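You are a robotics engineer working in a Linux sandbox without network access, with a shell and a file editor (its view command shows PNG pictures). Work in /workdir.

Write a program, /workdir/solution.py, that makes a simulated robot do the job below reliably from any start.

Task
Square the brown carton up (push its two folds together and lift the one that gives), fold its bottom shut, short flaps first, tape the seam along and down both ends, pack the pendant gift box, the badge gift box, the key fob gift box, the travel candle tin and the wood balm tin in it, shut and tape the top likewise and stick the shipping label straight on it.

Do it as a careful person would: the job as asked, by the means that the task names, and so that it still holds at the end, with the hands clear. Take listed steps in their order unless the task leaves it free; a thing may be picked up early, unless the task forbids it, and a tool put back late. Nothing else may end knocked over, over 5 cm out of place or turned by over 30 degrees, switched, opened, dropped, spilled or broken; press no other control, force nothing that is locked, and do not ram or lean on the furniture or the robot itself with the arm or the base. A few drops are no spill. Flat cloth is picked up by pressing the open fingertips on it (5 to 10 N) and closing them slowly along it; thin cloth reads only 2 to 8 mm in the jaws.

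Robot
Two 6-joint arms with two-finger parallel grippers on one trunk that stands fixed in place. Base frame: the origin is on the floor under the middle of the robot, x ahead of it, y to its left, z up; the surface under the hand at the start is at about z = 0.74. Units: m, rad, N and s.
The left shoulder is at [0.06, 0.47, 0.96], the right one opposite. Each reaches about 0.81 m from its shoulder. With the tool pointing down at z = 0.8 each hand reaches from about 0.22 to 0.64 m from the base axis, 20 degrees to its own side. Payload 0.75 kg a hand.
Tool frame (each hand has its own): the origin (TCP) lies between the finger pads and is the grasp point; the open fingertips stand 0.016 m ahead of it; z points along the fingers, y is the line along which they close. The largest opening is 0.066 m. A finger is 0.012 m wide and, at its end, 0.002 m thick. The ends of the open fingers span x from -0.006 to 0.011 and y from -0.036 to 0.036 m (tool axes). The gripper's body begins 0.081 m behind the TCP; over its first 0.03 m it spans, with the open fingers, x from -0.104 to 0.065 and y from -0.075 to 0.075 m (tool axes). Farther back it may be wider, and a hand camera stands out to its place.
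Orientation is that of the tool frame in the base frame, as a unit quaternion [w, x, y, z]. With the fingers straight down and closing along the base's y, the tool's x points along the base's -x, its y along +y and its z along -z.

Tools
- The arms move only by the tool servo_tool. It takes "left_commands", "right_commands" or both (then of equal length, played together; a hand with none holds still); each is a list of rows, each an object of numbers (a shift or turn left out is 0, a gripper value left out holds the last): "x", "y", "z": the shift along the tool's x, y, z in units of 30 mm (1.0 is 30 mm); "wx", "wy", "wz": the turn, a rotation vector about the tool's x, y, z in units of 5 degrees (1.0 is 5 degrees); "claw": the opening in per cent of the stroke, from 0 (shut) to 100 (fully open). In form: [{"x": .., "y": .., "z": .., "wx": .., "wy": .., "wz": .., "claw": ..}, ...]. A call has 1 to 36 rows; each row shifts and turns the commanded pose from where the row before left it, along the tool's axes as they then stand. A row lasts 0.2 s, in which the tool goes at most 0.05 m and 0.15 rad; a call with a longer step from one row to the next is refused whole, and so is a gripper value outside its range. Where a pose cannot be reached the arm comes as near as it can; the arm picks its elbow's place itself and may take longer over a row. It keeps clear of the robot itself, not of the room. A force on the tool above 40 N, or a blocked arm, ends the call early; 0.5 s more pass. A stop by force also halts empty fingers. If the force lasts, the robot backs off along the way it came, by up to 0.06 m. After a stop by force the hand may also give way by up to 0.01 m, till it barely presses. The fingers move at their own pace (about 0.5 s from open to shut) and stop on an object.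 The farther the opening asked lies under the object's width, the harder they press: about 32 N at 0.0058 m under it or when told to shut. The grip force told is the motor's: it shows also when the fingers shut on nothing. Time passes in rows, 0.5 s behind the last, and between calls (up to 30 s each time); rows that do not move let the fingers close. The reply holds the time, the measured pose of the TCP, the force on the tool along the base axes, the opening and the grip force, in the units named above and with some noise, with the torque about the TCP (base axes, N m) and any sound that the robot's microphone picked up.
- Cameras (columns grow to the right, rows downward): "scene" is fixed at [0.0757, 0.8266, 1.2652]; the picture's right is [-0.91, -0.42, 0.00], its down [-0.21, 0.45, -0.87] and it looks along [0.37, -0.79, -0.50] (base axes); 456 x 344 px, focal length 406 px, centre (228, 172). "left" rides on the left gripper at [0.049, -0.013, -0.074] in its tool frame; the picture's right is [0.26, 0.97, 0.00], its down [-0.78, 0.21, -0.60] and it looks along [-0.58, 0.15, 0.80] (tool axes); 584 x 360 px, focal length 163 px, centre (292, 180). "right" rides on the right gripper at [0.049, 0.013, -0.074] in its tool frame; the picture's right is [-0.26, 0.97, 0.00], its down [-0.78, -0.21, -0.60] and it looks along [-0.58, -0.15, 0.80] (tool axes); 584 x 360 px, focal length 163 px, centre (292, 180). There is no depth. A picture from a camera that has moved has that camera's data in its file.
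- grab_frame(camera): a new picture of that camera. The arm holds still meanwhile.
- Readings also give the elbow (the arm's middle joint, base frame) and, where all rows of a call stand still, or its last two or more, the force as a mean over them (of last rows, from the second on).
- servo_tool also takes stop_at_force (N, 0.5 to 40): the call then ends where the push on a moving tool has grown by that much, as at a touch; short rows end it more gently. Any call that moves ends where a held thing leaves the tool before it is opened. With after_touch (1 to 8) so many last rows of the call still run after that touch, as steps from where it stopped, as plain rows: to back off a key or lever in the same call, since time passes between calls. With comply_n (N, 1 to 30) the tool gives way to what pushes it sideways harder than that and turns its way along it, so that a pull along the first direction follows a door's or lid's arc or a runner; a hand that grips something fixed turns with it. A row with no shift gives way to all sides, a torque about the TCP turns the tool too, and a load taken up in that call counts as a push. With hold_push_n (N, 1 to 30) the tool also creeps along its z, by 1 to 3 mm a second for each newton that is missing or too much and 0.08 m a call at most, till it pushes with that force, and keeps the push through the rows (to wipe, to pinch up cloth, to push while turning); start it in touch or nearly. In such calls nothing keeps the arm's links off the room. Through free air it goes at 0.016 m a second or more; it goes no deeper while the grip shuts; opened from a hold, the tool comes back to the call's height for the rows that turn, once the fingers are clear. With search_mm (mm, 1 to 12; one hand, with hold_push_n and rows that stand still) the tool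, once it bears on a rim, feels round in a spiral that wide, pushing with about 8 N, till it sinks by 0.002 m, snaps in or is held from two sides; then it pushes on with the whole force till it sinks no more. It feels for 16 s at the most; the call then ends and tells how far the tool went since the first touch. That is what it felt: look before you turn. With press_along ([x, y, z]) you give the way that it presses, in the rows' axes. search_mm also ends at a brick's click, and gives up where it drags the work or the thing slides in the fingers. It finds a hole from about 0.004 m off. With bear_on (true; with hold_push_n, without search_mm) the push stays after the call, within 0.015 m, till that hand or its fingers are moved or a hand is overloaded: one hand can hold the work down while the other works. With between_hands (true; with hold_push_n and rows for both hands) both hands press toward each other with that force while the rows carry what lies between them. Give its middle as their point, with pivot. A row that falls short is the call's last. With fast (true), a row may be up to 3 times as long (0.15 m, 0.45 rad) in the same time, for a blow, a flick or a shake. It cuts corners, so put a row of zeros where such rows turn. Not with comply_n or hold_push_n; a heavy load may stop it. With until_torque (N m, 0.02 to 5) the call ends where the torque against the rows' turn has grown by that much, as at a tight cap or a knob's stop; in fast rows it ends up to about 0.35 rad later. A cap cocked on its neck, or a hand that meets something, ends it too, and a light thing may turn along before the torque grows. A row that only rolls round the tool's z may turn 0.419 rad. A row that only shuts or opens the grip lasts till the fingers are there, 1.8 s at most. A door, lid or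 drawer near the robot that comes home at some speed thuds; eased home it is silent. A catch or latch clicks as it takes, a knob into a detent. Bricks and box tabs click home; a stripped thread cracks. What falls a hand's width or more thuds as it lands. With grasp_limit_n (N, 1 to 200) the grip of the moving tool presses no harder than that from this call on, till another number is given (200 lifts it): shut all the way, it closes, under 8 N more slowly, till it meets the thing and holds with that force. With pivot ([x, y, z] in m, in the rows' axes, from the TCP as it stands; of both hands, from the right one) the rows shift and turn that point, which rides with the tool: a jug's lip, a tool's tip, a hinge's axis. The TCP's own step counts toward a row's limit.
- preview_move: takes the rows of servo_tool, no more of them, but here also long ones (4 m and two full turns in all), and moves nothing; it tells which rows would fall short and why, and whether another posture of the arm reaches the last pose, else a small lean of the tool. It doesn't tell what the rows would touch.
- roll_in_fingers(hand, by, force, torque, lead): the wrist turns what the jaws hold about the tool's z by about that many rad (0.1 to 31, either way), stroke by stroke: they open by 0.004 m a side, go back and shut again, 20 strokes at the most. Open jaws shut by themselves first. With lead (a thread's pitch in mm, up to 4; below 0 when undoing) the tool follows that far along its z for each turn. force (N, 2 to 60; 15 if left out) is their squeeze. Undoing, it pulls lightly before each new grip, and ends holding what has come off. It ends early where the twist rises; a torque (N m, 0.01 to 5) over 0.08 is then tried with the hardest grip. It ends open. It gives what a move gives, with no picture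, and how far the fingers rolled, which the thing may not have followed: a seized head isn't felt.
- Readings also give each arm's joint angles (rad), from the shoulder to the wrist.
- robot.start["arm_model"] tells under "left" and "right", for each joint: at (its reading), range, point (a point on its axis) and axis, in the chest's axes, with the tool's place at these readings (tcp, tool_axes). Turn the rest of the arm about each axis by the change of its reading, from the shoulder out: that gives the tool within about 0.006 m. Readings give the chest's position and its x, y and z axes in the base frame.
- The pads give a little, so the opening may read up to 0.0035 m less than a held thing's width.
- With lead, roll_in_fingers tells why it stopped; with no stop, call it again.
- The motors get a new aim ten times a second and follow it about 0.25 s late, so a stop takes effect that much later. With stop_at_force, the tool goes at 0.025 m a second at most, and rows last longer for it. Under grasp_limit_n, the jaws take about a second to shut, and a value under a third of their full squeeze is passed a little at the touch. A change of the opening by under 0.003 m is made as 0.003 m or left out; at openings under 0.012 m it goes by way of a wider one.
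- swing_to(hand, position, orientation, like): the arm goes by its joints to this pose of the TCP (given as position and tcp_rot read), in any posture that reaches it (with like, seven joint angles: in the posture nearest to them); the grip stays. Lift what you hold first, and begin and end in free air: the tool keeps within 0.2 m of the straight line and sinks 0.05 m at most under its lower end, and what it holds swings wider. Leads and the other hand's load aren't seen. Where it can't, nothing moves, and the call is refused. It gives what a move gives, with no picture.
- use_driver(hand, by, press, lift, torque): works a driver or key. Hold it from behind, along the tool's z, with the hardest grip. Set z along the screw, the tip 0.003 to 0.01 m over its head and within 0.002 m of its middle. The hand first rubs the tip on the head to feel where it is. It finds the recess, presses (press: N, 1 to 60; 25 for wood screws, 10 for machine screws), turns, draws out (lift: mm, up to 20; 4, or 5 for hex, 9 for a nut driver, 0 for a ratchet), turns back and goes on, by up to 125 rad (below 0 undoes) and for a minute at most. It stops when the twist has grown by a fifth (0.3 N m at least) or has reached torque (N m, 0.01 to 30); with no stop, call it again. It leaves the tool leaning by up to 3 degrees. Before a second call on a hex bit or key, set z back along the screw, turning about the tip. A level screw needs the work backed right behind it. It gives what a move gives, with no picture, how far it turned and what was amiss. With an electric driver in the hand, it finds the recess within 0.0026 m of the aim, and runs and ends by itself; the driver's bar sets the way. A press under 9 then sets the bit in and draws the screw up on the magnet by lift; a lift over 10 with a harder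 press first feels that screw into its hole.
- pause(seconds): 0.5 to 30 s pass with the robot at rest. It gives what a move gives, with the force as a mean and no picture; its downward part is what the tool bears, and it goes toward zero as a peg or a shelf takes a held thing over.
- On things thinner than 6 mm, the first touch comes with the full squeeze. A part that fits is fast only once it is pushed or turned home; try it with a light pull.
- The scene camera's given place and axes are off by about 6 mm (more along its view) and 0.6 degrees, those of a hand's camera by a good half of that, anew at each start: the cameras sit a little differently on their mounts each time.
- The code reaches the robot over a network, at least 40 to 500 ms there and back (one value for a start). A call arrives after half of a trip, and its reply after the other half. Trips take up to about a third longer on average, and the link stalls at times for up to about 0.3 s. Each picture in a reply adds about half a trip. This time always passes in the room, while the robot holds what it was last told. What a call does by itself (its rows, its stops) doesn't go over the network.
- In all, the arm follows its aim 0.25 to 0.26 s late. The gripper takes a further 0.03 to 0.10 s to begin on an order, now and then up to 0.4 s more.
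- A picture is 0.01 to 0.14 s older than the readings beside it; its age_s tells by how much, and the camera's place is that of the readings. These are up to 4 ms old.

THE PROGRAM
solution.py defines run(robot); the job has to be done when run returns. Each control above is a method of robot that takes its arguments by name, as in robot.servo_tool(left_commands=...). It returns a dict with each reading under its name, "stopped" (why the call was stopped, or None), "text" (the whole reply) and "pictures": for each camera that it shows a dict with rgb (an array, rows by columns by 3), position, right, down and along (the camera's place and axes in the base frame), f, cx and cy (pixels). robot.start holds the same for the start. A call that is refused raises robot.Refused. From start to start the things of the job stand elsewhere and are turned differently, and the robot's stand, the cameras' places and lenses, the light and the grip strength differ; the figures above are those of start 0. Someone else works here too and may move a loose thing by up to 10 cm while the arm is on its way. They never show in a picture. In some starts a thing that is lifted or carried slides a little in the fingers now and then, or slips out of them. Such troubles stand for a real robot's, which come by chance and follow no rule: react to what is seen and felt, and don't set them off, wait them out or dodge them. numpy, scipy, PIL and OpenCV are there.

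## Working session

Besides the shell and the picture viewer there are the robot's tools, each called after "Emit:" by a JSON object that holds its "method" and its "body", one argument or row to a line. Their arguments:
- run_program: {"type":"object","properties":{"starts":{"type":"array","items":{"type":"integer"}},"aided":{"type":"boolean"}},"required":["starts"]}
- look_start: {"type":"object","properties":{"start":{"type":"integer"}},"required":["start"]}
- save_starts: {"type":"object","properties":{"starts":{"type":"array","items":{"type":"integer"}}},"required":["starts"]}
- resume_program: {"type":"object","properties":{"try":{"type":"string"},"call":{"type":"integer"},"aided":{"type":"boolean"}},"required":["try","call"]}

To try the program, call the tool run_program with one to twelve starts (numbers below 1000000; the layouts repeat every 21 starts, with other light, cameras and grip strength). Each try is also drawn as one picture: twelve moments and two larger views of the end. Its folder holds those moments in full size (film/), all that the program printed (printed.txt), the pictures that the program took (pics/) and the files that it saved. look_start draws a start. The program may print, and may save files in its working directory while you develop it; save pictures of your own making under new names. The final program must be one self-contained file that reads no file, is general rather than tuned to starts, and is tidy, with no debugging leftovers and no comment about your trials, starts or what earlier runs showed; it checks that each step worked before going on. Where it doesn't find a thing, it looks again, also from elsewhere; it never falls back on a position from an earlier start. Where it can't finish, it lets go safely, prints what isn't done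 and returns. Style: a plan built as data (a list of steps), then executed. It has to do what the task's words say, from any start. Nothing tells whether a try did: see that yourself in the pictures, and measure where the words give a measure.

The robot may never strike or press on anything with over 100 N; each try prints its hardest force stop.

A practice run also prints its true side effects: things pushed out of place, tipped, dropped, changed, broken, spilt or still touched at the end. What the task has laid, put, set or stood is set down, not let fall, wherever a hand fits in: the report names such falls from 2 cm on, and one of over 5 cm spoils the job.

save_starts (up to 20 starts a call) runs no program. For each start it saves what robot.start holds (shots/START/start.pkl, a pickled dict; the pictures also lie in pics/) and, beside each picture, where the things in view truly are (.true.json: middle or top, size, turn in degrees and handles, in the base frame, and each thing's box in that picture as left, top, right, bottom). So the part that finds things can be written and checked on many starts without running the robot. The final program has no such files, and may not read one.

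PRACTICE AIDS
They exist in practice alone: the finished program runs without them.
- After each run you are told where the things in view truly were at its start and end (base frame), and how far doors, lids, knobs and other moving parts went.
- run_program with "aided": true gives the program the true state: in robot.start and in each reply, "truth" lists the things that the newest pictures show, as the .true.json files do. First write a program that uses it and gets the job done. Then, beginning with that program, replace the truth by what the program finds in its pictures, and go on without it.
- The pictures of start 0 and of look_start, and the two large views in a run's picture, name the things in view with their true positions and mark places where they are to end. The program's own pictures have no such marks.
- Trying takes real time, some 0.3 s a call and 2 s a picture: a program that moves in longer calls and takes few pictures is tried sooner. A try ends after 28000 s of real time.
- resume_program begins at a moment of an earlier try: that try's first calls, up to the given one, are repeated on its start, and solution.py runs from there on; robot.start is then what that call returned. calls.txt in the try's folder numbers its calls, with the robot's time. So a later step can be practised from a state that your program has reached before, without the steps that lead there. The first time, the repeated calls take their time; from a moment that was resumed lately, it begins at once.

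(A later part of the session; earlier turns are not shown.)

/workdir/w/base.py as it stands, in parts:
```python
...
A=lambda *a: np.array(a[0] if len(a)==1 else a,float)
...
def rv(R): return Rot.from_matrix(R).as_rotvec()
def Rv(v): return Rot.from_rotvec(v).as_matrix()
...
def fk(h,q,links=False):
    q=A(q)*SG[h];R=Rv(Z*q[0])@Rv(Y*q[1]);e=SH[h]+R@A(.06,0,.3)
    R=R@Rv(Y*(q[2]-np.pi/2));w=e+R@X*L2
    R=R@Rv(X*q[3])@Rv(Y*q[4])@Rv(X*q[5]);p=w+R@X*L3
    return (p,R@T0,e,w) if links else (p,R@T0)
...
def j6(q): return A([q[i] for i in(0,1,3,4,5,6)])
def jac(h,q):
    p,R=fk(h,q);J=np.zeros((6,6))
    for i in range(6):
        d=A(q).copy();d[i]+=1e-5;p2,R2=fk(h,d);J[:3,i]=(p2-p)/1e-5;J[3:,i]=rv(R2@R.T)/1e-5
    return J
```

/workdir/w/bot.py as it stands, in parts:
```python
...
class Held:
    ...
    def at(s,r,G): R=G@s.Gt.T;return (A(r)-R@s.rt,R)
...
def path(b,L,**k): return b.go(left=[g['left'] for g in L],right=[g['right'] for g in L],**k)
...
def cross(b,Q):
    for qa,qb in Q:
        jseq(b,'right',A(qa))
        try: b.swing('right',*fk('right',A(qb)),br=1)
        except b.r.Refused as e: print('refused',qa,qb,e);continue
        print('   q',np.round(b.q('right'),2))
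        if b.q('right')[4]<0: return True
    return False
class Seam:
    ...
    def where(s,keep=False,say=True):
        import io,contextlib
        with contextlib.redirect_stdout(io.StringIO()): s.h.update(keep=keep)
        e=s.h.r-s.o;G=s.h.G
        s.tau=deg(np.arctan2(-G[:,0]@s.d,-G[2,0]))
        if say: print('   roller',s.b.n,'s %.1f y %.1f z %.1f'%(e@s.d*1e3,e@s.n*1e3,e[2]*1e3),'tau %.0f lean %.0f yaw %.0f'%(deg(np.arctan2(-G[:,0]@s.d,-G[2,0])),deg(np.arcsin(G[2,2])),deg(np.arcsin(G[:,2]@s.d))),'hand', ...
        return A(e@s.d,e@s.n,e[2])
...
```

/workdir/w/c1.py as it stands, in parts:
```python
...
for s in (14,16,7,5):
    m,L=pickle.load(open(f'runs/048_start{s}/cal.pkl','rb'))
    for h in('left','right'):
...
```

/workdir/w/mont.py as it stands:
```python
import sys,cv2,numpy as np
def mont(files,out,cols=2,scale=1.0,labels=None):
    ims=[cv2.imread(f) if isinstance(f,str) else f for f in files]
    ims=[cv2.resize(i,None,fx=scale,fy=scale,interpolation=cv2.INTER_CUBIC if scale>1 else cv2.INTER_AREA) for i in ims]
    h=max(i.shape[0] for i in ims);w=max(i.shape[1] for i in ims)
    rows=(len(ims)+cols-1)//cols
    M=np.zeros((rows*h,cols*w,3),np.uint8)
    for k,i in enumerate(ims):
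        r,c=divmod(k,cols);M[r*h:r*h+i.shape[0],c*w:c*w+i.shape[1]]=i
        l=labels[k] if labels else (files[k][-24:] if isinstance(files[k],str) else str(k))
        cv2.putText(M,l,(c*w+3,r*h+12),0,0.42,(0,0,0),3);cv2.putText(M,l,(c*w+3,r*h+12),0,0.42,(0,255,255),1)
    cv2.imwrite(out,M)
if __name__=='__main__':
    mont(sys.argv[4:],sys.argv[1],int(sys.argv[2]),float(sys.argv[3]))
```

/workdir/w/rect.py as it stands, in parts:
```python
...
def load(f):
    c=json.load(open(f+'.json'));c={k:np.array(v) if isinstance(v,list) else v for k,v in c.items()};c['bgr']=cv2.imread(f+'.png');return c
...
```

View /workdir/w/a.png

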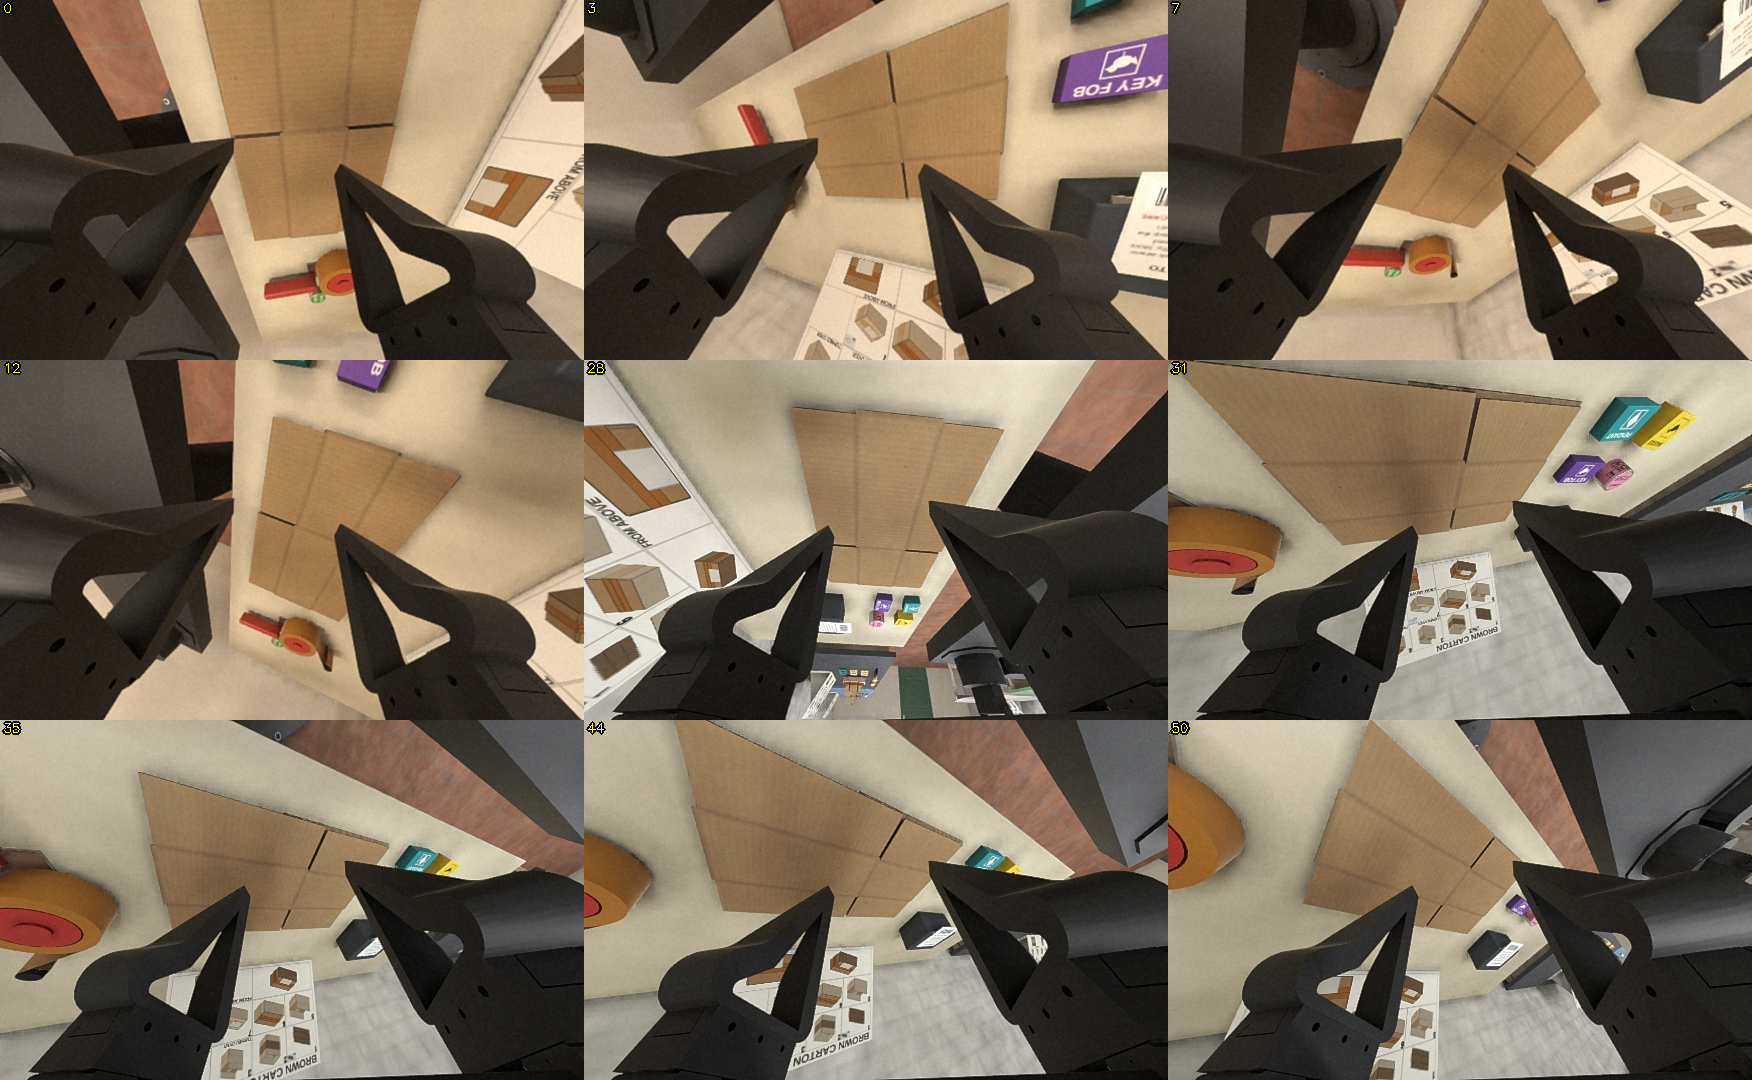

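```bash
cd /workdir; ls shots/0 shots/0/pics; cat > w/c3.py <<'E'
import sys;sys.path.insert(0,'w')
from base import *
from mont import mont
np.set_printoptions(suppress=True,linewidth=200,precision=3)
def rays(c):
    h,w=c['rgb'].shape[:2];u,v=np.meshgrid(np.arange(w)+.5,np.arange(h)+.5)
    return A(c['along'])+((u-c['cx'])/c['f'])[...,None]*A(c['right'])+((v-c['cy'])/c['f'])[...,None]*A(c['down'])
def logs(c): return np.log(cv2.GaussianBlur(c['rgb'].astype(np.float32),(0,0),.8)+6)
def white(c):
    d=rays(c);t=(.74-c['position'][2])/np.minimum(d[...,2],-1e-6);P=A(c['position'])+d*t[...,None]
    m=(P[...,0]>.27)&(P[...,0]<.66)&(abs(P[...,1])<.45)
    L=logs(c)[m];L=L[L.mean(1)>np.log(70)]
    b=L.sum(1);L=L[b>np.percentile(b,55)]
    ch=L[:,:2]-L[:,1:];m=np.median(ch,0)
    for i in range(5): k=np.linalg.norm(ch-m,axis=1)<.05;m=ch[k].mean(0)
    return np.median(L[k],0)
if __name__=='__main__':
  ims=[]
  for s in range(21):
    st=pickle.load(open(f'shots/{s}/start.pkl','rb'));o=[]
    for n,c in st['pictures'].items():
        w=white(c);o.append(f'{n} {np.exp(w)-6}')
        L=logs(c)-w
        if s in(0,1,2,3,9,12):
            im=np.clip(np.exp(L)*A(200,190,160),0,255).astype(np.uint8)[...,::-1];ims.append(im)
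    print(s,*o)
  mont(ims,'w/a.png',6,.55)
E
python3 w/c3.py
```

```text
shots/0:
pics
start.pkl

shots/0/pics:
000_left.json
000_left.png
000_left.true.json
000_right.json
000_right.png
000_right.true.json
000_scene.json
000_scene.png
000_scene.true.json
0 scene [211.323 194.981 162.446] right [231.498 216.285 177.721] left [180.174 167.567 139.589]
1 scene [205.625 188.283 154.549] right [226.212 207.686 174.18 ] left [207.238 189.859 155.377]
2 scene [203.086 189.284 159.925] right [220.664 208.429 176.97 ] left [191.296 176.335 145.514]
3 scene [176.029 164.441 135.506] right [181.249 171.06  143.342] left [177.721 166.826 144.614]
4 scene [207.854 191.143 158.234] right [200.615 185.972 154.864] left [195.434 188.599 161.338]
5 scene [201.977 187.163 156.168] right [213.272 198.548 165.944] left [207.886 192.518 161.64 ]
6 scene [194.632 180.93  149.719] right [196.325 176.423 144.892] left [204.646 184.348 149.926]
7 scene [193.068 161.694 126.775] right [195.585 176.409 142.735] left [205.58  191.966 163.218]
8 scene [177.144 162.711 135.654] right [207.656 188.898 154.955] left [175.68  158.666 129.866]
9 scene [176.523 169.731 143.911] right [184.526 177.611 150.763] left [203.324 190.113 157.891]
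10 scene [203.052 182.048 149.278] right [190.432 171.898 139.786] left [163.981 146.321 119.529]
11 scene [192.613 171.928 138.188] right [201.055 177.85  143.796] left [254.353 253.593 216.665]
12 scene [182.086 170.724 141.772] right [201.828 189.358 159.178] left [171.44  161.466 137.652]
13 scene [206.447 187.897 157.016] right [201.529 187.428 156.347] left [182.169 170.276 143.88 ]
14 scene [173.296 161.723 133.199] right [199.156 190.543 165.907] left [203.209 179.474 142.023]
15 scene [201.82  180.326 145.445] right [201.317 183.44  150.95 ] left [188.854 173.993 143.17 ]
16 scene [205.921 189.046 155.635] right [185.726 165.729 135.232] left [208.71  189.118 156.103]
17 scene [197.278 174.174 144.674] right [229.718 211.905 178.064] left [216.005 197.322 161.619]
18 scene [208.45  186.592 150.888] right [193.788 190.664 167.384] left [218.105 197.284 162.358]
19 scene [193.947 180.623 152.536] right [208.133 185.34  152.487] left [171.809 154.873 130.836]
20 scene [191.336 175.321 142.147] right [207.88  187.734 151.638] left [187.368 174.314 148.54 ]
```

View /workdir/w/a.png

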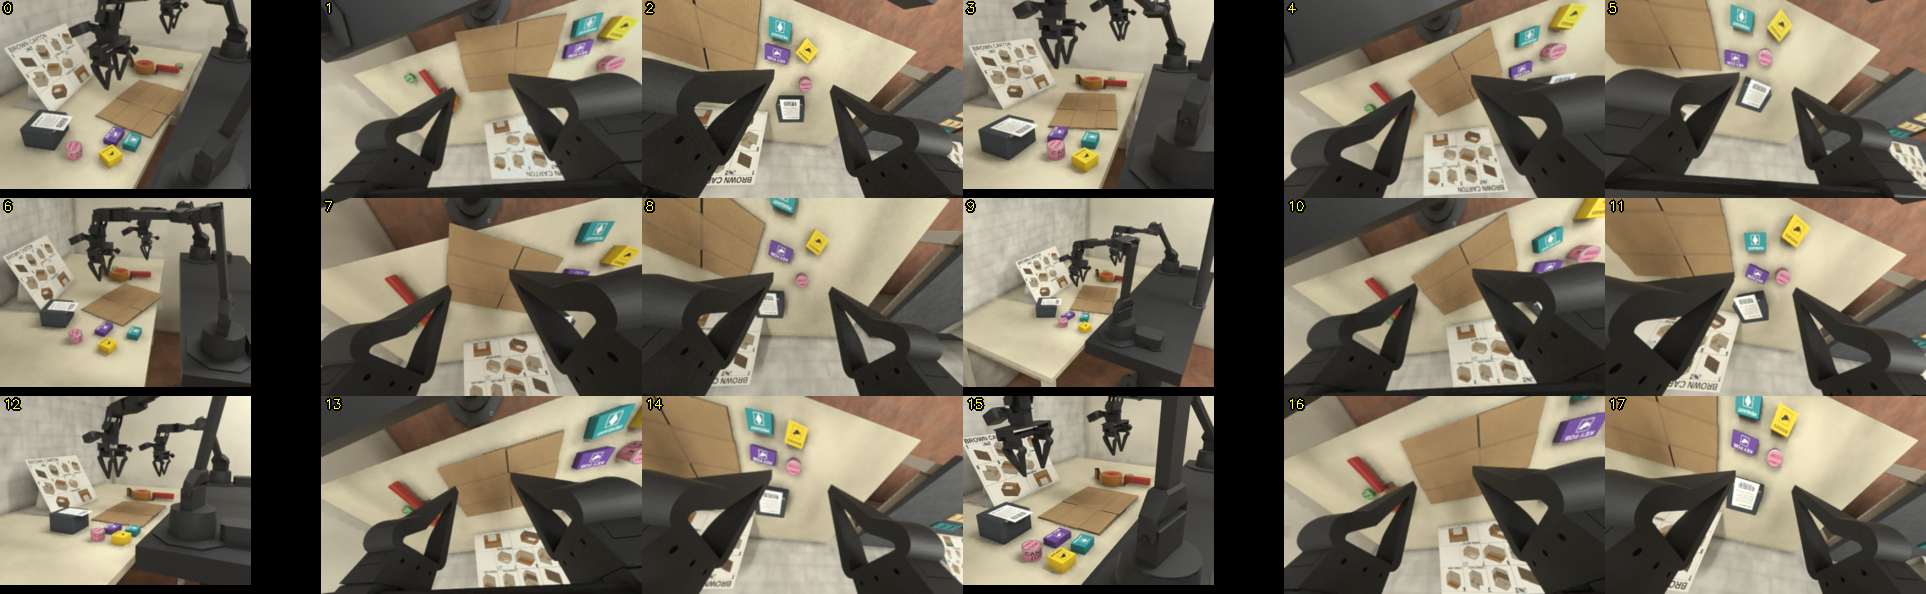

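```bash
cd /workdir; cat > w/c4.py <<'E'
import sys;sys.path.insert(0,'w')
from c3 import *
N=800;S=200 # px per log unit
H=np.zeros((N,N));C=np.zeros((N,N,3))
def add(c,w):
    L=(logs(c)-w);g=L.mean(2);gx=np.abs(cv2.Sobel(L,cv2.CV_64F,1,0)).max(2)+np.abs(cv2.Sobel(L,cv2.CV_64F,0,1)).max(2)
    L=L[(L.max(2)>-1.2)&(gx<.5)];u=L[:,0]-L[:,1];v=L[:,1]-L[:,2]
    i=np.clip(N/2-v*S,0,N-1).astype(int);j=np.clip(N/2+u*S,0,N-1).astype(int)
    np.add.at(H,(i,j),1);np.add.at(C,(i,j),np.exp(L)*A(200,190,160))
for s in range(21):
    st=pickle.load(open(f'shots/{s}/start.pkl','rb'))
    for n,c in st['pictures'].items(): add(c,white(c))
for s in (14,16,7,5):
    st=pickle.load(open(f'shots/{s}/start.pkl','rb'));W={n:white(c) for n,c in st['pictures'].items()}
    for l in pickle.load(open(f'runs/048_start{s}/cal.pkl','rb'))[1][::3]: add(l['r']['pictures'][l['h']],W[l['h']])
im=np.clip(C/np.maximum(H,1)[...,None]*1.2,0,255)*np.clip(np.log1p(H)/3,0,1)[...,None];im=im.astype(np.uint8)[...,::-1].copy()
d=cv2.applyColorMap(np.clip(np.log1p(H)*22,0,255).astype(np.uint8),cv2.COLORMAP_TURBO)
for I in(im,d):
  for k in np.arange(-2,2,.25):
    I[int(N/2-k*S)%N,::5]=255;I[::5,int(N/2+k*S)%N]=255
    cv2.putText(I,'%.2f'%k,(0,int(N/2-k*S)),0,.35,(255,255,255));cv2.putText(I,'%.2f'%k,(int(N/2+k*S),N-4),0,.35,(255,255,255))
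cv2.imwrite('w/a.png',np.hstack([im,d]))
E
python3 w/c4.py
```

```text
(no output)
```

View /workdir/w/a.png

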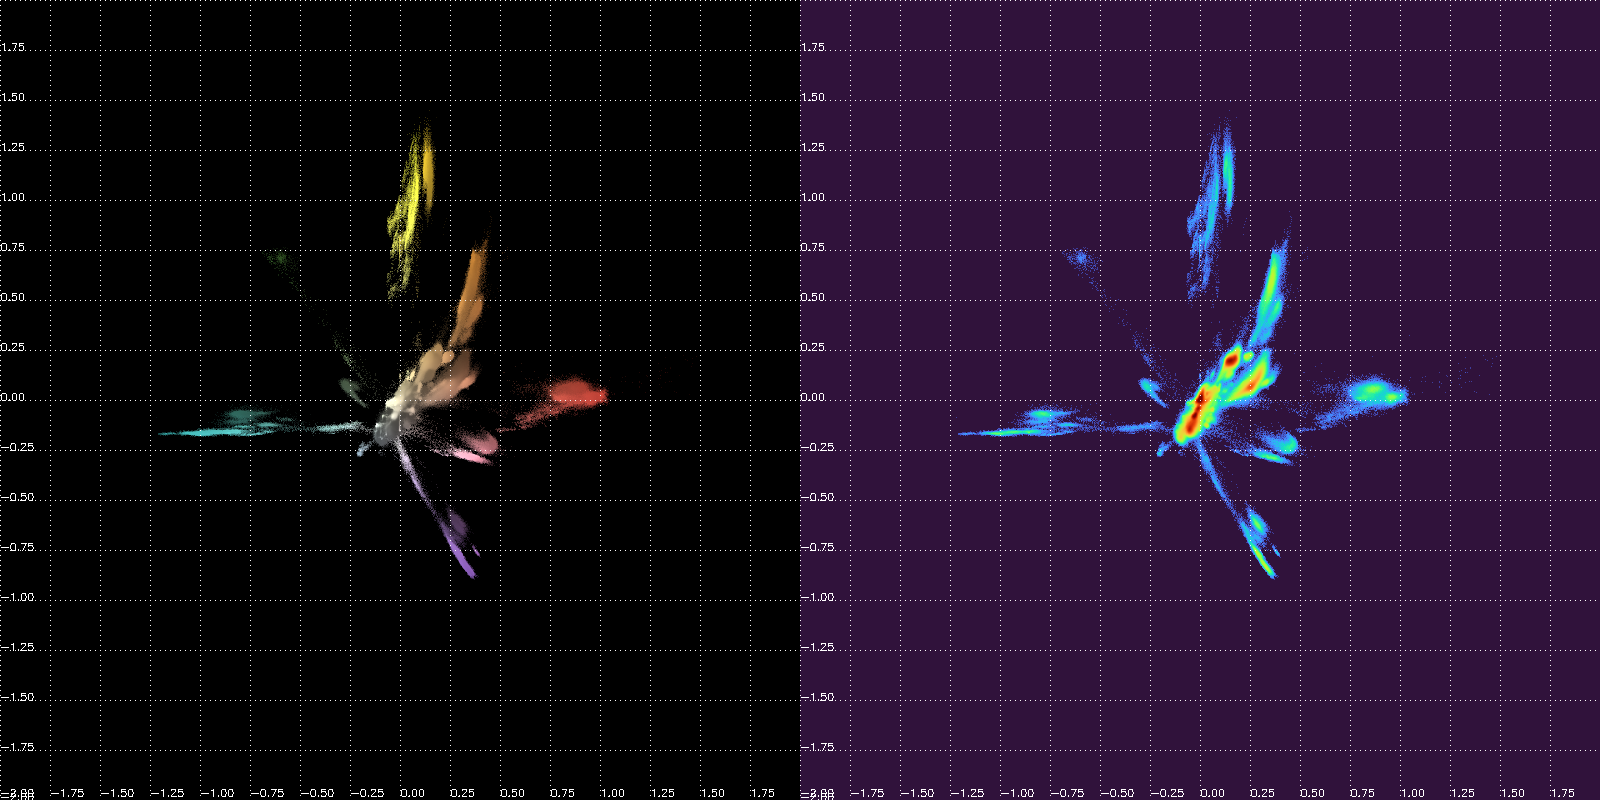

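```bash
cd /workdir; cat > w/vis.py <<'E'
from base import *
from scipy.ndimage import map_coordinates
TABLE=.74
def logs(rgb): return np.log(cv2.GaussianBlur(rgb.astype(np.float32),(0,0),.7)+6)
def ramp(a,lo,hi): return np.clip((a-lo)/(hi-lo),0,1)
class View:
    def __init__(s,c,white=None):
        s.rgb=c['rgb'];s.p=A(c['position']);s.R=np.column_stack([c['right'],c['down'],c['along']]);s.f=c['f'];s.c=A(c['cx'],c['cy'])-.5
        s.h,s.w=s.rgb.shape[:2];L=logs(s.rgb)
        s.white=s.table_colour(L) if white is None else white
        L=L-s.white;s.u=L[...,0]-L[...,1];s.v=L[...,1]-L[...,2];s.lum=L.max(2);s.maps={}
    def rays(s,px): return np.concatenate([(px-s.c)/s.f,np.ones(px.shape[:-1]+(1,))],-1)@s.R.T
    def on_plane(s,px,z):
        d=s.rays(px);return s.p+d*((z-s.p[2])/np.minimum(d[...,2],-1e-6))[...,None]
    def grid(s): return np.dstack(np.meshgrid(np.arange(s.w),np.arange(s.h))).astype(float)
    def table_colour(s,L):
        P=s.on_plane(s.grid(),TABLE);L=L[(P[...,0]>.27)&(P[...,0]<.66)&(abs(P[...,1])<.45)]
        L=L[L.mean(1)>np.log(70)];b=L.sum(1);L=L[b>=np.percentile(b,55)]
        ch=L[:,:2]-L[:,1:];m=np.median(ch,0)
        for _ in range(5): k=np.linalg.norm(ch-m,axis=1)<.05;m=ch[k].mean(0)
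        return np.median(L[k],0)
    def local(s,P): return (P-s.p)@s.R
    def pixel(s,C): return s.c+s.f*C[...,:2]/np.maximum(C[...,2:],1e-3)
    def project(s,P): return s.pixel(s.local(P))
    def colour(s,k):
        if k not in s.maps:
            u,v=s.u,s.v
            if k=='card': m=ramp(u*.62+v*.78,.09,.19)*ramp(v-.55*u,-.02,.04)
            if k=='dark': m=ramp(-s.lum,.85,1.05)
            s.maps[k]=m.astype(np.float32)
        return s.maps[k]
class Shape:
    """convex parts over a list of corners, with points spread along their edges"""
    def __init__(s,V,parts,edges,step=.006):
        s.V=V;S=[]
        for n,E in enumerate(edges):
            for i,j in E:
                m=max(1,int(np.linalg.norm(V[i]-V[j])/step));S+=[(i,j,n,(t+.5)/m) for t in range(m)]
        S=A(S);s.i,s.j,s.part=S[:,:3].astype(int).T;s.t=S[:,3:];s.parts=parts
    def points(s,V,k=slice(None)): return V[s.i[k]]*(1-s.t[k])+V[s.j[k]]*s.t[k]
    def draw(s,view,C):
        m=np.zeros((view.h,view.w),np.uint8);P=s.points(C)
        for n,idx in enumerate(s.parts):
            Q=np.vstack([P[s.part==n],C[idx]]);Q=Q[Q[:,2]>.015]
            if len(Q)>2: cv2.fillConvexPoly(m,cv2.convexHull(np.round(view.pixel(Q)*8).astype(np.int32)),1,shift=3)
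        return m
BOX=A([[x,y,z] for x in(-1,1) for y in(-1,1) for z in(-1,1)])/2
BOXE=[(i,i|b) for i in range(8) for b in(1,2,4) if not i&b]
def boxes(V,step=.006):
    n=len(V)//8;return Shape(V,[np.arange(8)+8*k for k in range(n)],[[(i+8*k,j+8*k) for i,j in BOXE] for k in range(n)],step)
def look(m,px): return cv2.remap(m,px[...,0].astype(np.float32),px[...,1].astype(np.float32),cv2.INTER_LINEAR,borderMode=cv2.BORDER_CONSTANT,borderValue=np.nan)
def outline(view,shape,C,kind,reach):
    """for the outline's points: which they are, their normals and where the picture has the edge"""
    P=shape.points(C);px=view.pixel(P);t=view.pixel(P+(C[shape.j]-C[shape.i])*1e-3)-px
    n=np.c_[t[:,1],-t[:,0]]/(np.linalg.norm(t,axis=1)[:,None]+1e-12)
    m=shape.draw(view,C).astype(np.float32);a=look(m,np.stack([px+n*1.6,px-n*1.6],1))
    k=np.where((P[:,2]>.03)&(abs(a[:,0]-a[:,1])>.6))[0]
    if not len(k): return k,n[k],px[k],0
    n=n[k]*np.sign(a[k,1]-a[k,0])[:,None];d=np.arange(-reach-4,reach+4.1)
    line=px[k,None]+n[:,None]*d[:,None];c=look(view.colour(kind),line);bad=look(view.colour('dark'),line)
    c=np.where(np.isnan(c)|(bad>.5),np.nan,c);W=np.lib.stride_tricks.sliding_window_view(c,9,1)
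    score=np.nan_to_num(W[...,:4].mean(2)-W[...,5:].mean(2)+0*W[...,4],nan=-1)
    best=(score-.25*abs(d[4:-4])/reach).argmax(1);r=np.arange(len(k));ok=score[r,best]>.45
    w=W[r,best];off=d[4:-4][best]+(w[:,1:8].sum(1)-3.5*(w[:,0]+w[:,8]))/np.maximum(w[:,0]-w[:,8],.3)
    return k[ok],n[ok],(px[k]+n*off[:,None])[ok],int((~np.isnan(c[:,reach:reach+9]).any(1)).sum())
def fit(views,shape,model,sigma,kind,reaches=(30,30,20,12,8,5,4),x=None):
    """model(x, view) gives the corners in the camera's axes; x is held near 0 by sigma"""
    sigma=A(sigma);x=np.zeros(len(sigma)) if x is None else x
    for reach in reaches:
        O=[outline(v,shape,model(x,v),kind,reach) for v in views]
        res=lambda x: np.concatenate([((v.pixel(shape.points(model(x,v),o[0]))-o[2])*o[1]).sum(1) for v,o in zip(views,O)])
        for _ in range(3):
            r=res(x);J=np.column_stack([(res(x+e*1e-3)-r)/1e-3 for e in np.diag(sigma)])
            c=max(reach/4,1.);w=1/(1+(r/c)**2)**2/c**2/4;H=(J.T*w)@J+np.eye(len(x))
            x=x-sigma*np.linalg.solve(H,(J.T*w)@r+x/sigma)
    r=res(x);fit.O=O;fit.r=r;fit.H=H
    return x,int((abs(r)<1.5).sum()),sum(o[3] for o in O)
def overlay(v,shape,C,O=None,scale=1):
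    im=cv2.resize(v.rgb[...,::-1],None,fx=scale,fy=scale,interpolation=cv2.INTER_CUBIC)
    P=shape.points(C)
    for p in v.pixel(P[P[:,2]>.015]): cv2.circle(im,tuple(np.clip((p+.5)*scale,-9,9999).astype(int).tolist()),0,(255,0,0))
    if O is not None:
        for p in O[2]: cv2.circle(im,tuple(((p+.5)*scale).astype(int).tolist()),1,(0,255,0))
    return im
E
cat > w/c5.py <<'E'
import sys;sys.path.insert(0,'w')
from vis import *
from mont import mont
np.set_printoptions(suppress=True,linewidth=200,precision=2)
def bx(x0,x1,y0,y1,z0,z1): return BOX*A(x1-x0,y1-y0,z1-z0)+A(x1+x0,y1+y0,z1+z0)/2
V=np.vstack([bx(.298,.552,-.003,.213,.74,.7435),bx(.302,.548,-.152,-.008,.741,.748),bx(.298,.552,-.153,.063,.749,.7525),bx(.302,.548,.068,.212,.746,.750),bx(.3745,.4755,-.155,.215,.742,.75)])
S=boxes(V)
out={}
for s in (14,16,7,5):
    st=pickle.load(open(f'shots/{s}/start.pkl','rb'));W={n:View(c).white for n,c in st['pictures'].items()};ims=[];out[s]=[]
    for i,l in enumerate(pickle.load(open(f'runs/048_start{s}/cal.pkl','rb'))[1]):
        v=View(l['r']['pictures'][l['h']],W[l['h']]);t=time.time()
        model=lambda x,v: (V-v.p-x[:3])@(Rv(x[3:])@v.R)
        x,n,m=fit([v],S,model,[.015]*3+[.07]*3,'card')
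        sd=np.sqrt(np.diag(np.linalg.inv(fit.H)))*A([15]*3+[4]*3)
        if s==14: print(i,l['h'][0],x[:3]*1e3,deg(x[3:]),n,m,sd,'%.2f'%(time.time()-t))
        out[s].append(dict(h=l['h'],x=x,n=n,m=m,H=fit.H,p=v.p,R=v.R,last=l['last'],qc=l['qc'],q0=l['q0']))
        if i%6==0: ims.append(overlay(v,S,model(x,v),fit.O[0]))
    if s==14: mont(ims,'w/a.png',3,1)
pickle.dump(out,open('w/camfit.pkl','wb'))
E
python3 w/c5.py
```

```text
0 l [8.99 3.79 3.83] [ 1.27  0.63 -1.23] 218 219 [4.72 2.79 1.48 0.34 0.87 0.17] 0.02
1 l [-6.43 -3.57  3.89] [ 0.07 -1.46 -2.18] 282 351 [2.52 3.15 3.71 0.61 0.51 0.16] 0.02
2 l [-3.52 -2.08  0.71] [ 1.13  0.23 -1.41] 157 162 [2.47 2.23 2.43 0.32 0.66 0.15] 0.01
3 l [ 0.    4.41 -0.3 ] [ 0.57  0.17 -1.49] 327 332 [3.41 2.02 1.29 0.34 0.58 0.12] 0.02
4 l [6.89 2.45 0.25] [ 0.85  0.19 -1.22] 191 190 [4.71 1.46 0.86 0.24 0.94 0.2 ] 0.01
5 l [ 3.97  6.9  -2.47] [ 0.47 -0.35 -1.77] 122 124 [3.09 1.78 0.94 0.26 0.63 0.36] 0.01
6 l [ 3.5  -3.18  3.25] [ 1.18 -0.73 -1.09] 197 210 [2.41 1.61 0.67 0.26 0.48 0.16] 0.01
7 l [0.65 1.04 2.3 ] [ 1.65 -0.41 -0.74] 222 224 [1.6  3.49 2.12 0.45 0.42 0.29] 0.02
8 l [4.21 0.09 4.28] [ 1.38 -0.84 -1.12] 289 313 [2.66 1.47 2.45 0.32 0.57 0.13] 0.02
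9 l [ 1.9  -5.17  2.5 ] [ 1.31 -0.85 -1.16] 205 206 [2.73 1.55 0.58 0.24 0.56 0.16] 0.02
10 l [-2.82  2.04  0.11] [ 1.34 -0.41 -1.38] 263 266 [2.09 3.55 1.9  0.52 0.46 0.16] 0.02
11 l [-0.   -6.62  4.48] [ 1.15 -0.4  -0.42] 223 265 [0.91 2.62 2.22 0.4  0.34 0.2 ] 0.02
12 l [ 0.86  5.16 -0.82] [ 0.62 -0.52 -1.53] 309 343 [4.67 1.06 1.01 0.21 0.82 0.14] 0.02
13 l [-4.95  2.6  -1.66] [ 0.82 -0.3  -1.33] 162 177 [1.78 2.17 0.97 0.34 0.4  0.14] 0.01
14 l [ 6.26 -3.02 -0.28] [ 0.72 -0.42 -1.83] 239 264 [2.89 1.25 2.95 0.39 0.6  0.18] 0.02
15 l [-0.85  2.08  0.72] [ 1.63 -0.29 -1.07] 227 229 [1.19 2.98 1.89 0.41 0.35 0.21] 0.02
16 l [0.45 2.78 0.49] [ 1.34 -0.63 -1.28] 280 282 [2.38 1.82 2.26 0.33 0.55 0.14] 0.02
17 l [-2.27  1.5   0.18] [ 0.87 -0.11 -1.76] 267 275 [1.64 1.92 1.5  0.34 0.37 0.1 ] 0.02
18 l [6.64 7.24 0.98] [ 0.7   0.21 -1.13] 168 170 [4.76 2.78 1.26 0.34 0.93 0.23] 0.01
19 l [ 1.17 -7.72  0.5 ] [ 1.06 -0.01 -1.63] 307 320 [3.5  2.5  1.89 0.37 0.62 0.18] 0.02
20 l [ 1.18 -5.42  3.28] [ 1.3  -0.78 -1.47] 360 360 [4.2  1.36 1.3  0.25 0.7  0.13] 0.02
21 l [-1.18  2.97  0.39] [ 1.08 -0.05 -1.68] 268 270 [1.46 3.26 3.04 0.64 0.39 0.1 ] 0.02
22 l [6.42 4.39 2.71] [ 1.07  0.17 -1.48] 199 202 [2.92 2.63 2.43 0.31 0.69 0.16] 0.02
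23 l [0.1  4.87 0.92] [ 1.18 -0.1  -1.48] 220 221 [0.94 1.9  1.05 0.29 0.28 0.13] 0.02
24 l [-7.34 -4.61 -3.85] [ 0.77 -2.4  -0.97] 303 304 [1.83 2.76 2.42 0.4  0.42 0.18] 0.02
25 l [ 5.64 -0.2   4.01] [ 1.15 -0.62 -1.1 ] 314 317 [2.87 1.75 1.66 0.31 0.55 0.13] 0.02
26 r [-5.94 -7.05 -2.08] [ 0.97 -3.17  2.81] 342 353 [5.28 1.13 1.31 0.23 0.96 0.16] 0.02
27 r [-9.31 -2.73  3.91] [ 0.4  -3.21  4.24] 252 261 [2.06 2.49 1.11 0.37 0.41 0.12] 0.02
28 r [ 3.8  -6.52  4.16] [ 0.07 -2.37  4.99] 301 309 [3.77 0.91 1.27 0.23 0.68 0.13] 0.02
29 r [ 7.35 -3.33  2.63] [ 0.61 -2.05  4.89] 275 300 [5.32 1.13 1.   0.25 0.98 0.15] 0.02
30 r [2.65 0.26 5.  ] [ 0.93 -1.85  5.14] 119 131 [2.52 3.06 1.89 0.53 0.49 0.22] 0.01
31 r [-12.28  -2.63   0.96] [-0.97 -2.68  5.58] 187 215 [0.87 3.58 1.58 0.49 0.32 0.21] 0.02
32 r [4.02 7.2  9.97] [-0.55 -2.29  4.82] 204 213 [4.3  3.25 1.19 0.5  0.71 0.21] 0.02
33 r [-0.54  8.05 10.33] [-1.13 -1.78  4.89] 271 274 [5.62 2.69 1.27 0.37 0.88 0.18] 0.02
34 r [-12.77  -4.08   3.99] [ 0.33 -2.81  5.2 ] 223 245 [1.14 3.6  0.88 0.54 0.28 0.11] 0.02
35 r [-7.18 -5.48  5.96] [-0.16 -2.23  5.44] 264 289 [1.36 4.57 3.53 0.72 0.43 0.2 ] 0.02
36 r [-11.83  -3.31   3.01] [-0.37 -3.36  4.88] 268 282 [1.46 2.92 2.01 0.45 0.39 0.1 ] 0.02
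37 r [-1.41  8.9  11.37] [-0.86 -2.05  5.09] 303 300 [3.62 2.75 1.31 0.35 0.56 0.16] 0.02
38 r [ 4.16 -7.79  4.74] [ 0.21 -1.48  5.25] 284 321 [3.51 0.94 1.28 0.21 0.67 0.12] 0.02
39 r [-5.34  8.75 11.25] [-2.57 -1.18  4.85] 207 228 [1.5  2.61 2.56 0.34 0.47 0.32] 0.02
40 r [6.47 2.38 8.94] [-0.59 -1.64  5.1 ] 226 245 [3.57 1.61 0.99 0.29 0.65 0.15] 0.02
41 r [-14.39  -7.21   2.04] [-0.1  -2.49  5.76] 185 198 [0.97 5.23 1.22 0.7  0.32 0.26] 0.01
42 r [-11.5   -1.68   0.35] [-0.47 -2.81  5.12] 104 116 [3.92 4.84 1.78 0.7  0.55 0.55] 0.01
43 r [-4.14 -5.33  3.53] [ 0.37 -2.23  5.1 ] 226 242 [1.89 2.87 2.25 0.39 0.48 0.24] 0.02
44 r [-6.96 -7.2   3.91] [-0.18 -2.61  5.39] 245 265 [1.18 2.73 2.61 0.4  0.42 0.18] 0.02
45 r [ 2.13 -7.91  7.25] [-0.44 -1.93  5.57] 345 372 [1.84 1.32 3.19 0.3  0.51 0.11] 0.02
46 r [  2.74 -10.03   3.87] [ 0.85 -1.89  5.19] 196 191 [2.86 1.57 1.78 0.27 0.61 0.18] 0.01
47 r [-10.67  -8.33   0.21] [-0.07 -3.56  5.4 ] 191 205 [0.73 2.43 2.78 0.44 0.37 0.2 ] 0.02
48 r [-5.59 -8.77  3.79] [-0.24 -2.76  5.28] 277 298 [1.6  2.34 3.46 0.41 0.51 0.15] 0.02
49 r [ 4.75 -4.18  0.82] [ 0.24 -3.78  4.47] 238 237 [3.17 1.29 1.76 0.25 0.66 0.16] 0.02
50 r [  0.56 -10.6    2.78] [ 0.72 -2.23  4.74] 332 362 [3.73 1.61 3.05 0.31 0.75 0.12] 0.02
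51 r [-8.85 12.79 10.7 ] [-2.57 -1.91  4.99] 191 204 [2.04 1.84 0.87 0.26 0.39 0.14] 0.02
```

View /workdir/w/a.png

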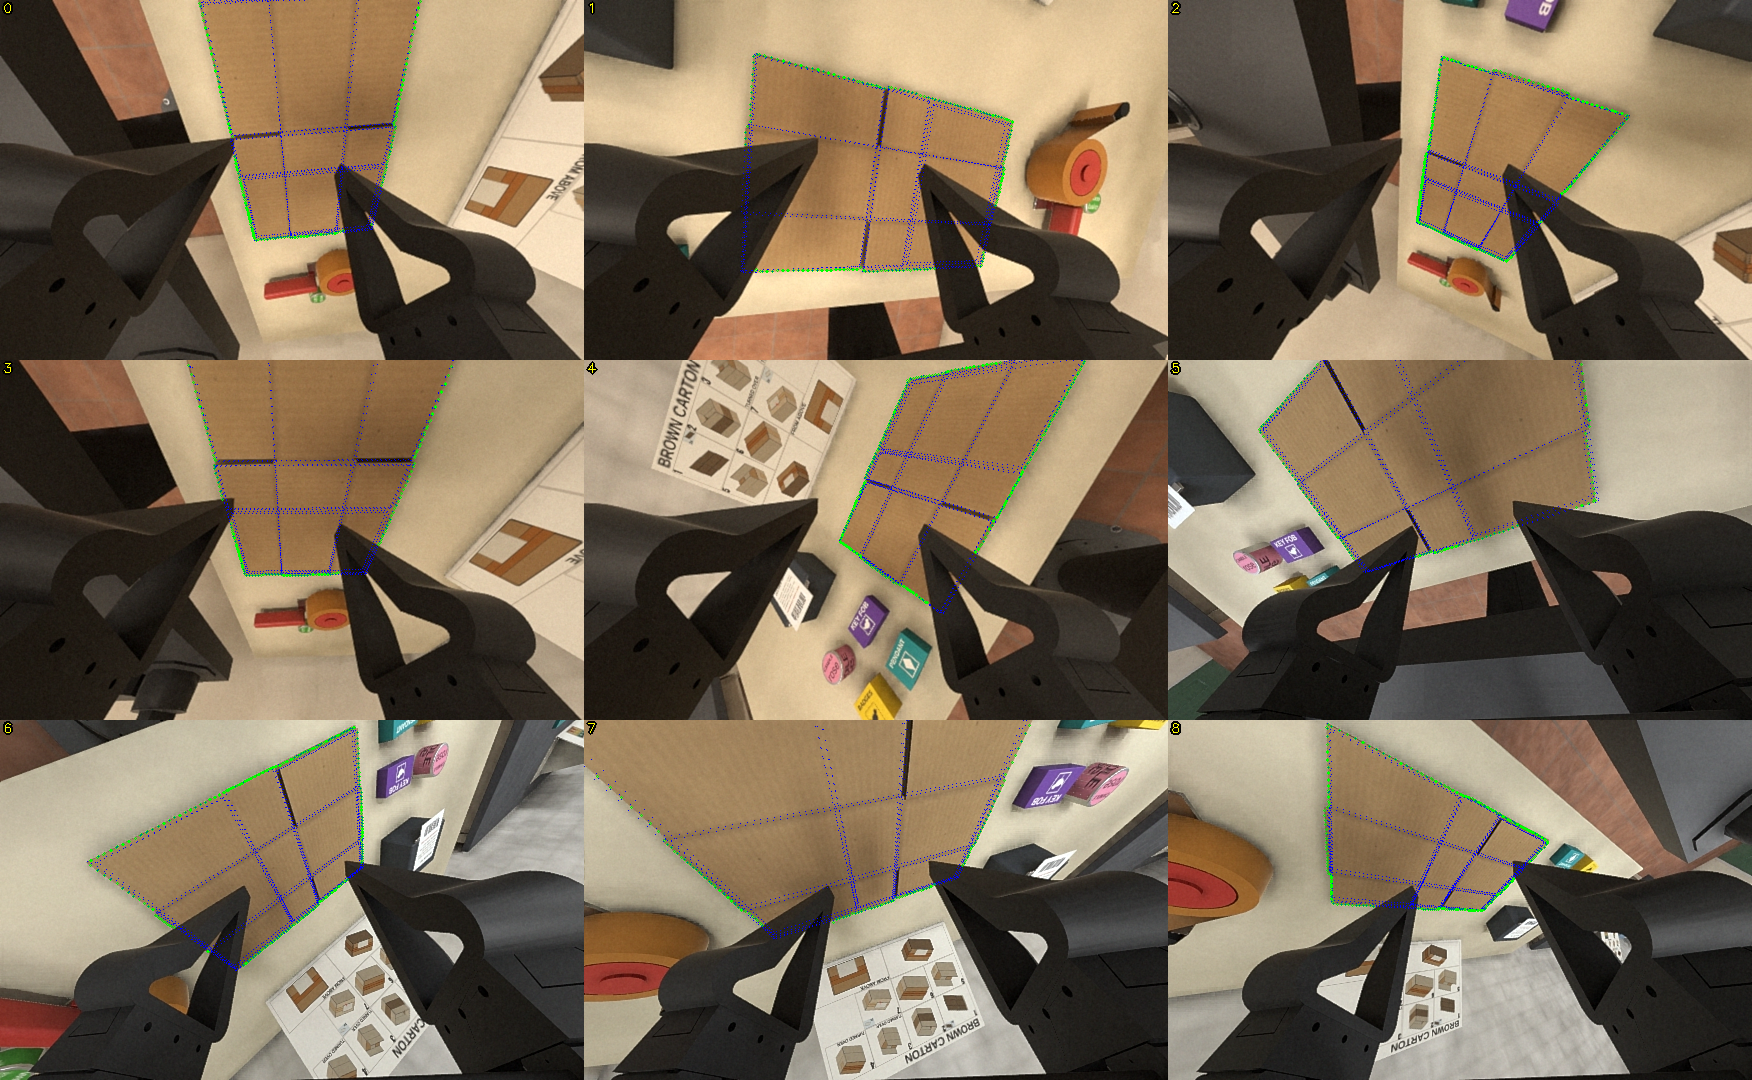

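```bash
cd /workdir; cat > w/c6.py <<'E'
import sys;sys.path.insert(0,'w')
from base import *
from scipy.optimize import least_squares
np.set_printoptions(suppress=True,linewidth=200,precision=2)
D=pickle.load(open('w/camfit.pkl','rb'));sg=A([.015]*3+[.07]*3)
def grav(h,q):
    p,R,e,w=fk(h,q,True);J=jac(h,q)
    return J.T@np.r_[0,0,-1,np.cross(-R[:,2]*.12,-Z)]
for s,L in D.items():
  for h in('left','right'):
    M=[l for l in L if l['h']==h and l['n']>.8*l['m'] and l['n']>100]
    def errs(x,mode):
        o=[]
        for l in M:
            q=j6(l['last'][h+'_joint angles']);p,R=fk(h,q);dq=x[:6].copy()
            if mode&1: dq=dq+x[12:18]*l['g']
            if mode&2: dq=dq+x[18:24]*np.sign(l['qc']-l['q0'])
            p2,R2=fk(h,q+dq);c=R.T@(l['p']-p);Rc=R.T@l['R']
            P=p2+R2@(c+x[6:9]);Q=R2@Rv(x[9:12])@Rc
            o.append(np.r_[P-l['p'],rv(Q@l['R'].T)]-l['x'])
        return A(o)
    for l in M: l['g']=grav(h,j6(l['last'][h+'_joint angles']));l['U']=np.linalg.cholesky(l['H']).T
    for mode in(0,1,3):
        f=lambda x: np.r_[np.concatenate([l['U']@(e/sg) for l,e in zip(M,errs(x,mode))]),x/A([.1]*6+[.004]*3+[.008]*3+[.2]*6+[.02]*6)]
        r=least_squares(f,np.zeros(24),loss='soft_l1');x=r.x;E=errs(x,mode)
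        print(s,h,len(M),mode,'cost %.0f'%r.cost,'dq',deg(x[:6]),'m',x[6:9]*1e3,deg(x[9:12]),'g' ,deg(x[12:18]) if mode&1 else '','b',deg(x[18:]) if mode&2 else '')
    print('     rms',E[:,:3].std(0)*1e3,deg(E[:,3:].std(0)))
E
python3 w/c6.py
```

```text
14 left 26 0 cost 72 dq [ 0.13  0.13 -0.22 -0.69  0.56 -1.03] m [ 4.03  2.01 -0.1 ] [-0.07  0.16  0.03] g  b 
14 left 26 1 cost 71 dq [ 0.14  0.42 -0.45 -0.7   0.59 -1.01] m [ 4.06  1.88 -0.75] [-0.08  0.16  0.03] g [ 0.   -0.34  0.44 -1.89 -0.87  0.  ] b 
14 left 26 3 cost 69 dq [ 0.14  0.41 -0.45 -0.69  0.61 -1.01] m [ 4.1   1.9  -0.78] [-0.09  0.14  0.04] g [-0.   -0.27  0.35 -1.32 -0.37 -0.  ] b [-0.01 -0.    0.    0.01  0.02  0.01]
     rms [2.01 1.85 1.59] [0.24 0.44 0.21]
14 right 26 0 cost 129 dq [ 0.94 -0.22  0.1  -1.52 -0.97 -4.01] m [ 7.9  -0.72 -4.88] [-0.16  0.   -0.01] g  b 
14 right 26 1 cost 118 dq [ 0.93 -0.94  0.57 -1.49 -1.07 -4.03] m [ 7.55 -1.05 -2.83] [-0.23  0.08 -0.01] g [-0.    0.58 -0.43  5.86  3.06  0.  ] b 
14 right 26 3 cost 111 dq [ 0.94 -0.88  0.52 -1.52 -1.13 -4.01] m [ 7.64 -1.28 -2.23] [-0.32  0.04 -0.01] g [-0.    0.21  0.18  8.23  3.09 -0.  ] b [ 0.03  0.01 -0.01  0.06 -0.06 -0.04]
     rms [2.34 2.43 2.23] [0.43 0.43 0.15]
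16 left 25 0 cost 115 dq [-2.41  0.1  -0.63  6.64  1.7   1.8 ] m [ 2.84  3.33 -3.29] [-0.11  0.22 -0.07] g  b 
16 left 25 1 cost 92 dq [-2.45 -0.98 -0.34  6.68  1.57  1.69] m [ 2.89  3.86 -1.72] [-0.06  0.21 -0.07] g [-0.    1.52  0.22  4.04 -0.08  0.  ] b 
16 left 25 3 cost 90 dq [-2.44 -0.88 -0.34  6.66  1.59  1.72] m [ 2.85  3.93 -1.72] [-0.05  0.2  -0.07] g [ 0.    1.31  0.13  4.    0.13 -0.  ] b [ 0.    0.02  0.   -0.    0.01  0.06]
     rms [3.05 1.59 2.3 ] [0.25 0.64 0.18]
16 right 25 0 cost 82 dq [ 0.48 -0.12  0.29 -1.07 -0.68  5.18] m [0.04 1.48 1.55] [ 0.22 -0.14  0.06] g  b 
16 right 25 1 cost 76 dq [ 0.46 -0.81  0.83 -1.03 -0.76  5.15] m [-0.19  1.47  2.92] [ 0.23 -0.08  0.05] g [ 0.    0.83 -1.    3.86  1.63  0.  ] b 
16 right 25 3 cost 74 dq [ 0.47 -0.68  0.68 -1.04 -0.73  5.17] m [-0.05  1.41  2.65] [ 0.22 -0.12  0.06] g [ 0.    0.71 -0.75  3.23  1.66 -0.  ] b [ 0.01  0.01  0.02  0.01  0.02 -0.05]
     rms [1.55 1.28 1.11] [0.16 0.3  0.18]
7 left 26 0 cost 104 dq [ 1.58  0.25 -0.   -4.09 -0.58  4.59] m [ 7.11 -5.12 -3.72] [ 0.02 -0.09  0.04] g  b 
7 left 26 1 cost 102 dq [ 1.59  0.53  0.17 -4.11 -0.53  4.61] m [ 7.21 -5.13 -4.36] [ 0.02 -0.12  0.04] g [-0.   -0.3  -1.02 -1.3  -1.47  0.  ] b 
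7 left 26 3 cost 100 dq [ 1.6   0.54  0.08 -4.11 -0.52  4.63] m [ 7.22 -5.11 -4.46] [ 0.02 -0.13  0.04] g [-0.   -0.27 -0.77 -0.6  -1.67 -0.  ] b [0.   0.01 0.01 0.04 0.02 0.01]
     rms [2.71 2.12 1.68] [0.31 0.57 0.18]
7 right 26 0 cost 103 dq [-1.03 -0.3   0.03  1.83  1.34  0.01] m [ 2.39 -0.82  0.4 ] [-0.15  0.07 -0.  ] g  b 
7 right 26 1 cost 101 dq [-1.03 -0.13 -0.29  1.82  1.31  0.  ] m [ 2.29 -0.92  0.6 ] [-0.17  0.09  0.01] g [-0.   -0.45  1.24  0.39  0.14  0.  ] b 
7 right 26 3 cost 93 dq [-1.02 -0.22 -0.51  1.78  1.35  0.01] m [ 2.17 -0.73  0.86] [-0.19  0.07  0.04] g [ 0.   -0.31  1.87  1.6  -0.11 -0.  ] b [ 0.02  0.01  0.06  0.01  0.02 -0.04]
     rms [2.13 1.78 1.29] [0.23 0.4  0.15]
5 left 26 0 cost 90 dq [ 0.19 -0.11  0.28 -0.52 -0.32  0.28] m [ 2.12 -1.65 -4.32] [ 0.09 -0.02  0.06] g  b 
5 left 26 1 cost 88 dq [ 0.2  -0.15  0.48 -0.54 -0.31  0.3 ] m [ 2.18 -1.68 -4.88] [ 0.09 -0.03  0.07] g [ 0.    0.29 -0.91 -1.31 -1.28  0.  ] b 
5 left 26 3 cost 85 dq [ 0.2  -0.14  0.42 -0.53 -0.28  0.31] m [ 2.13 -1.72 -5.08] [ 0.08 -0.04  0.07] g [ 0.    0.38 -0.87 -0.62 -0.95  0.  ] b [-0.01 -0.    0.01  0.04  0.03  0.02]
     rms [2.4  1.91 1.73] [0.23 0.51 0.19]
5 right 26 0 cost 145 dq [ 0.19 -0.24  0.41  1.13 -1.28  0.12] m [ 2.87  1.51 -4.5 ] [-0.27 -0.23  0.01] g  b 
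5 right 26 1 cost 114 dq [ 0.12 -1.95  1.38  1.24 -1.49 -0.  ] m [ 2.49  1.3  -1.12] [-0.3  -0.1   0.02] g [-0.    1.96 -1.12 10.01  3.13  0.  ] b 
5 right 26 3 cost 107 dq [ 0.12 -1.61  1.33  1.21 -1.47  0.01] m [ 2.56  1.06 -1.59] [-0.37 -0.13  0.03] g [-0.    1.42 -1.12 10.02  3.39  0.  ] b [ 0.04  0.02 -0.03  0.05 -0.04 -0.01]
     rms [2.14 2.07 1.33] [0.25 0.35 0.24]
```

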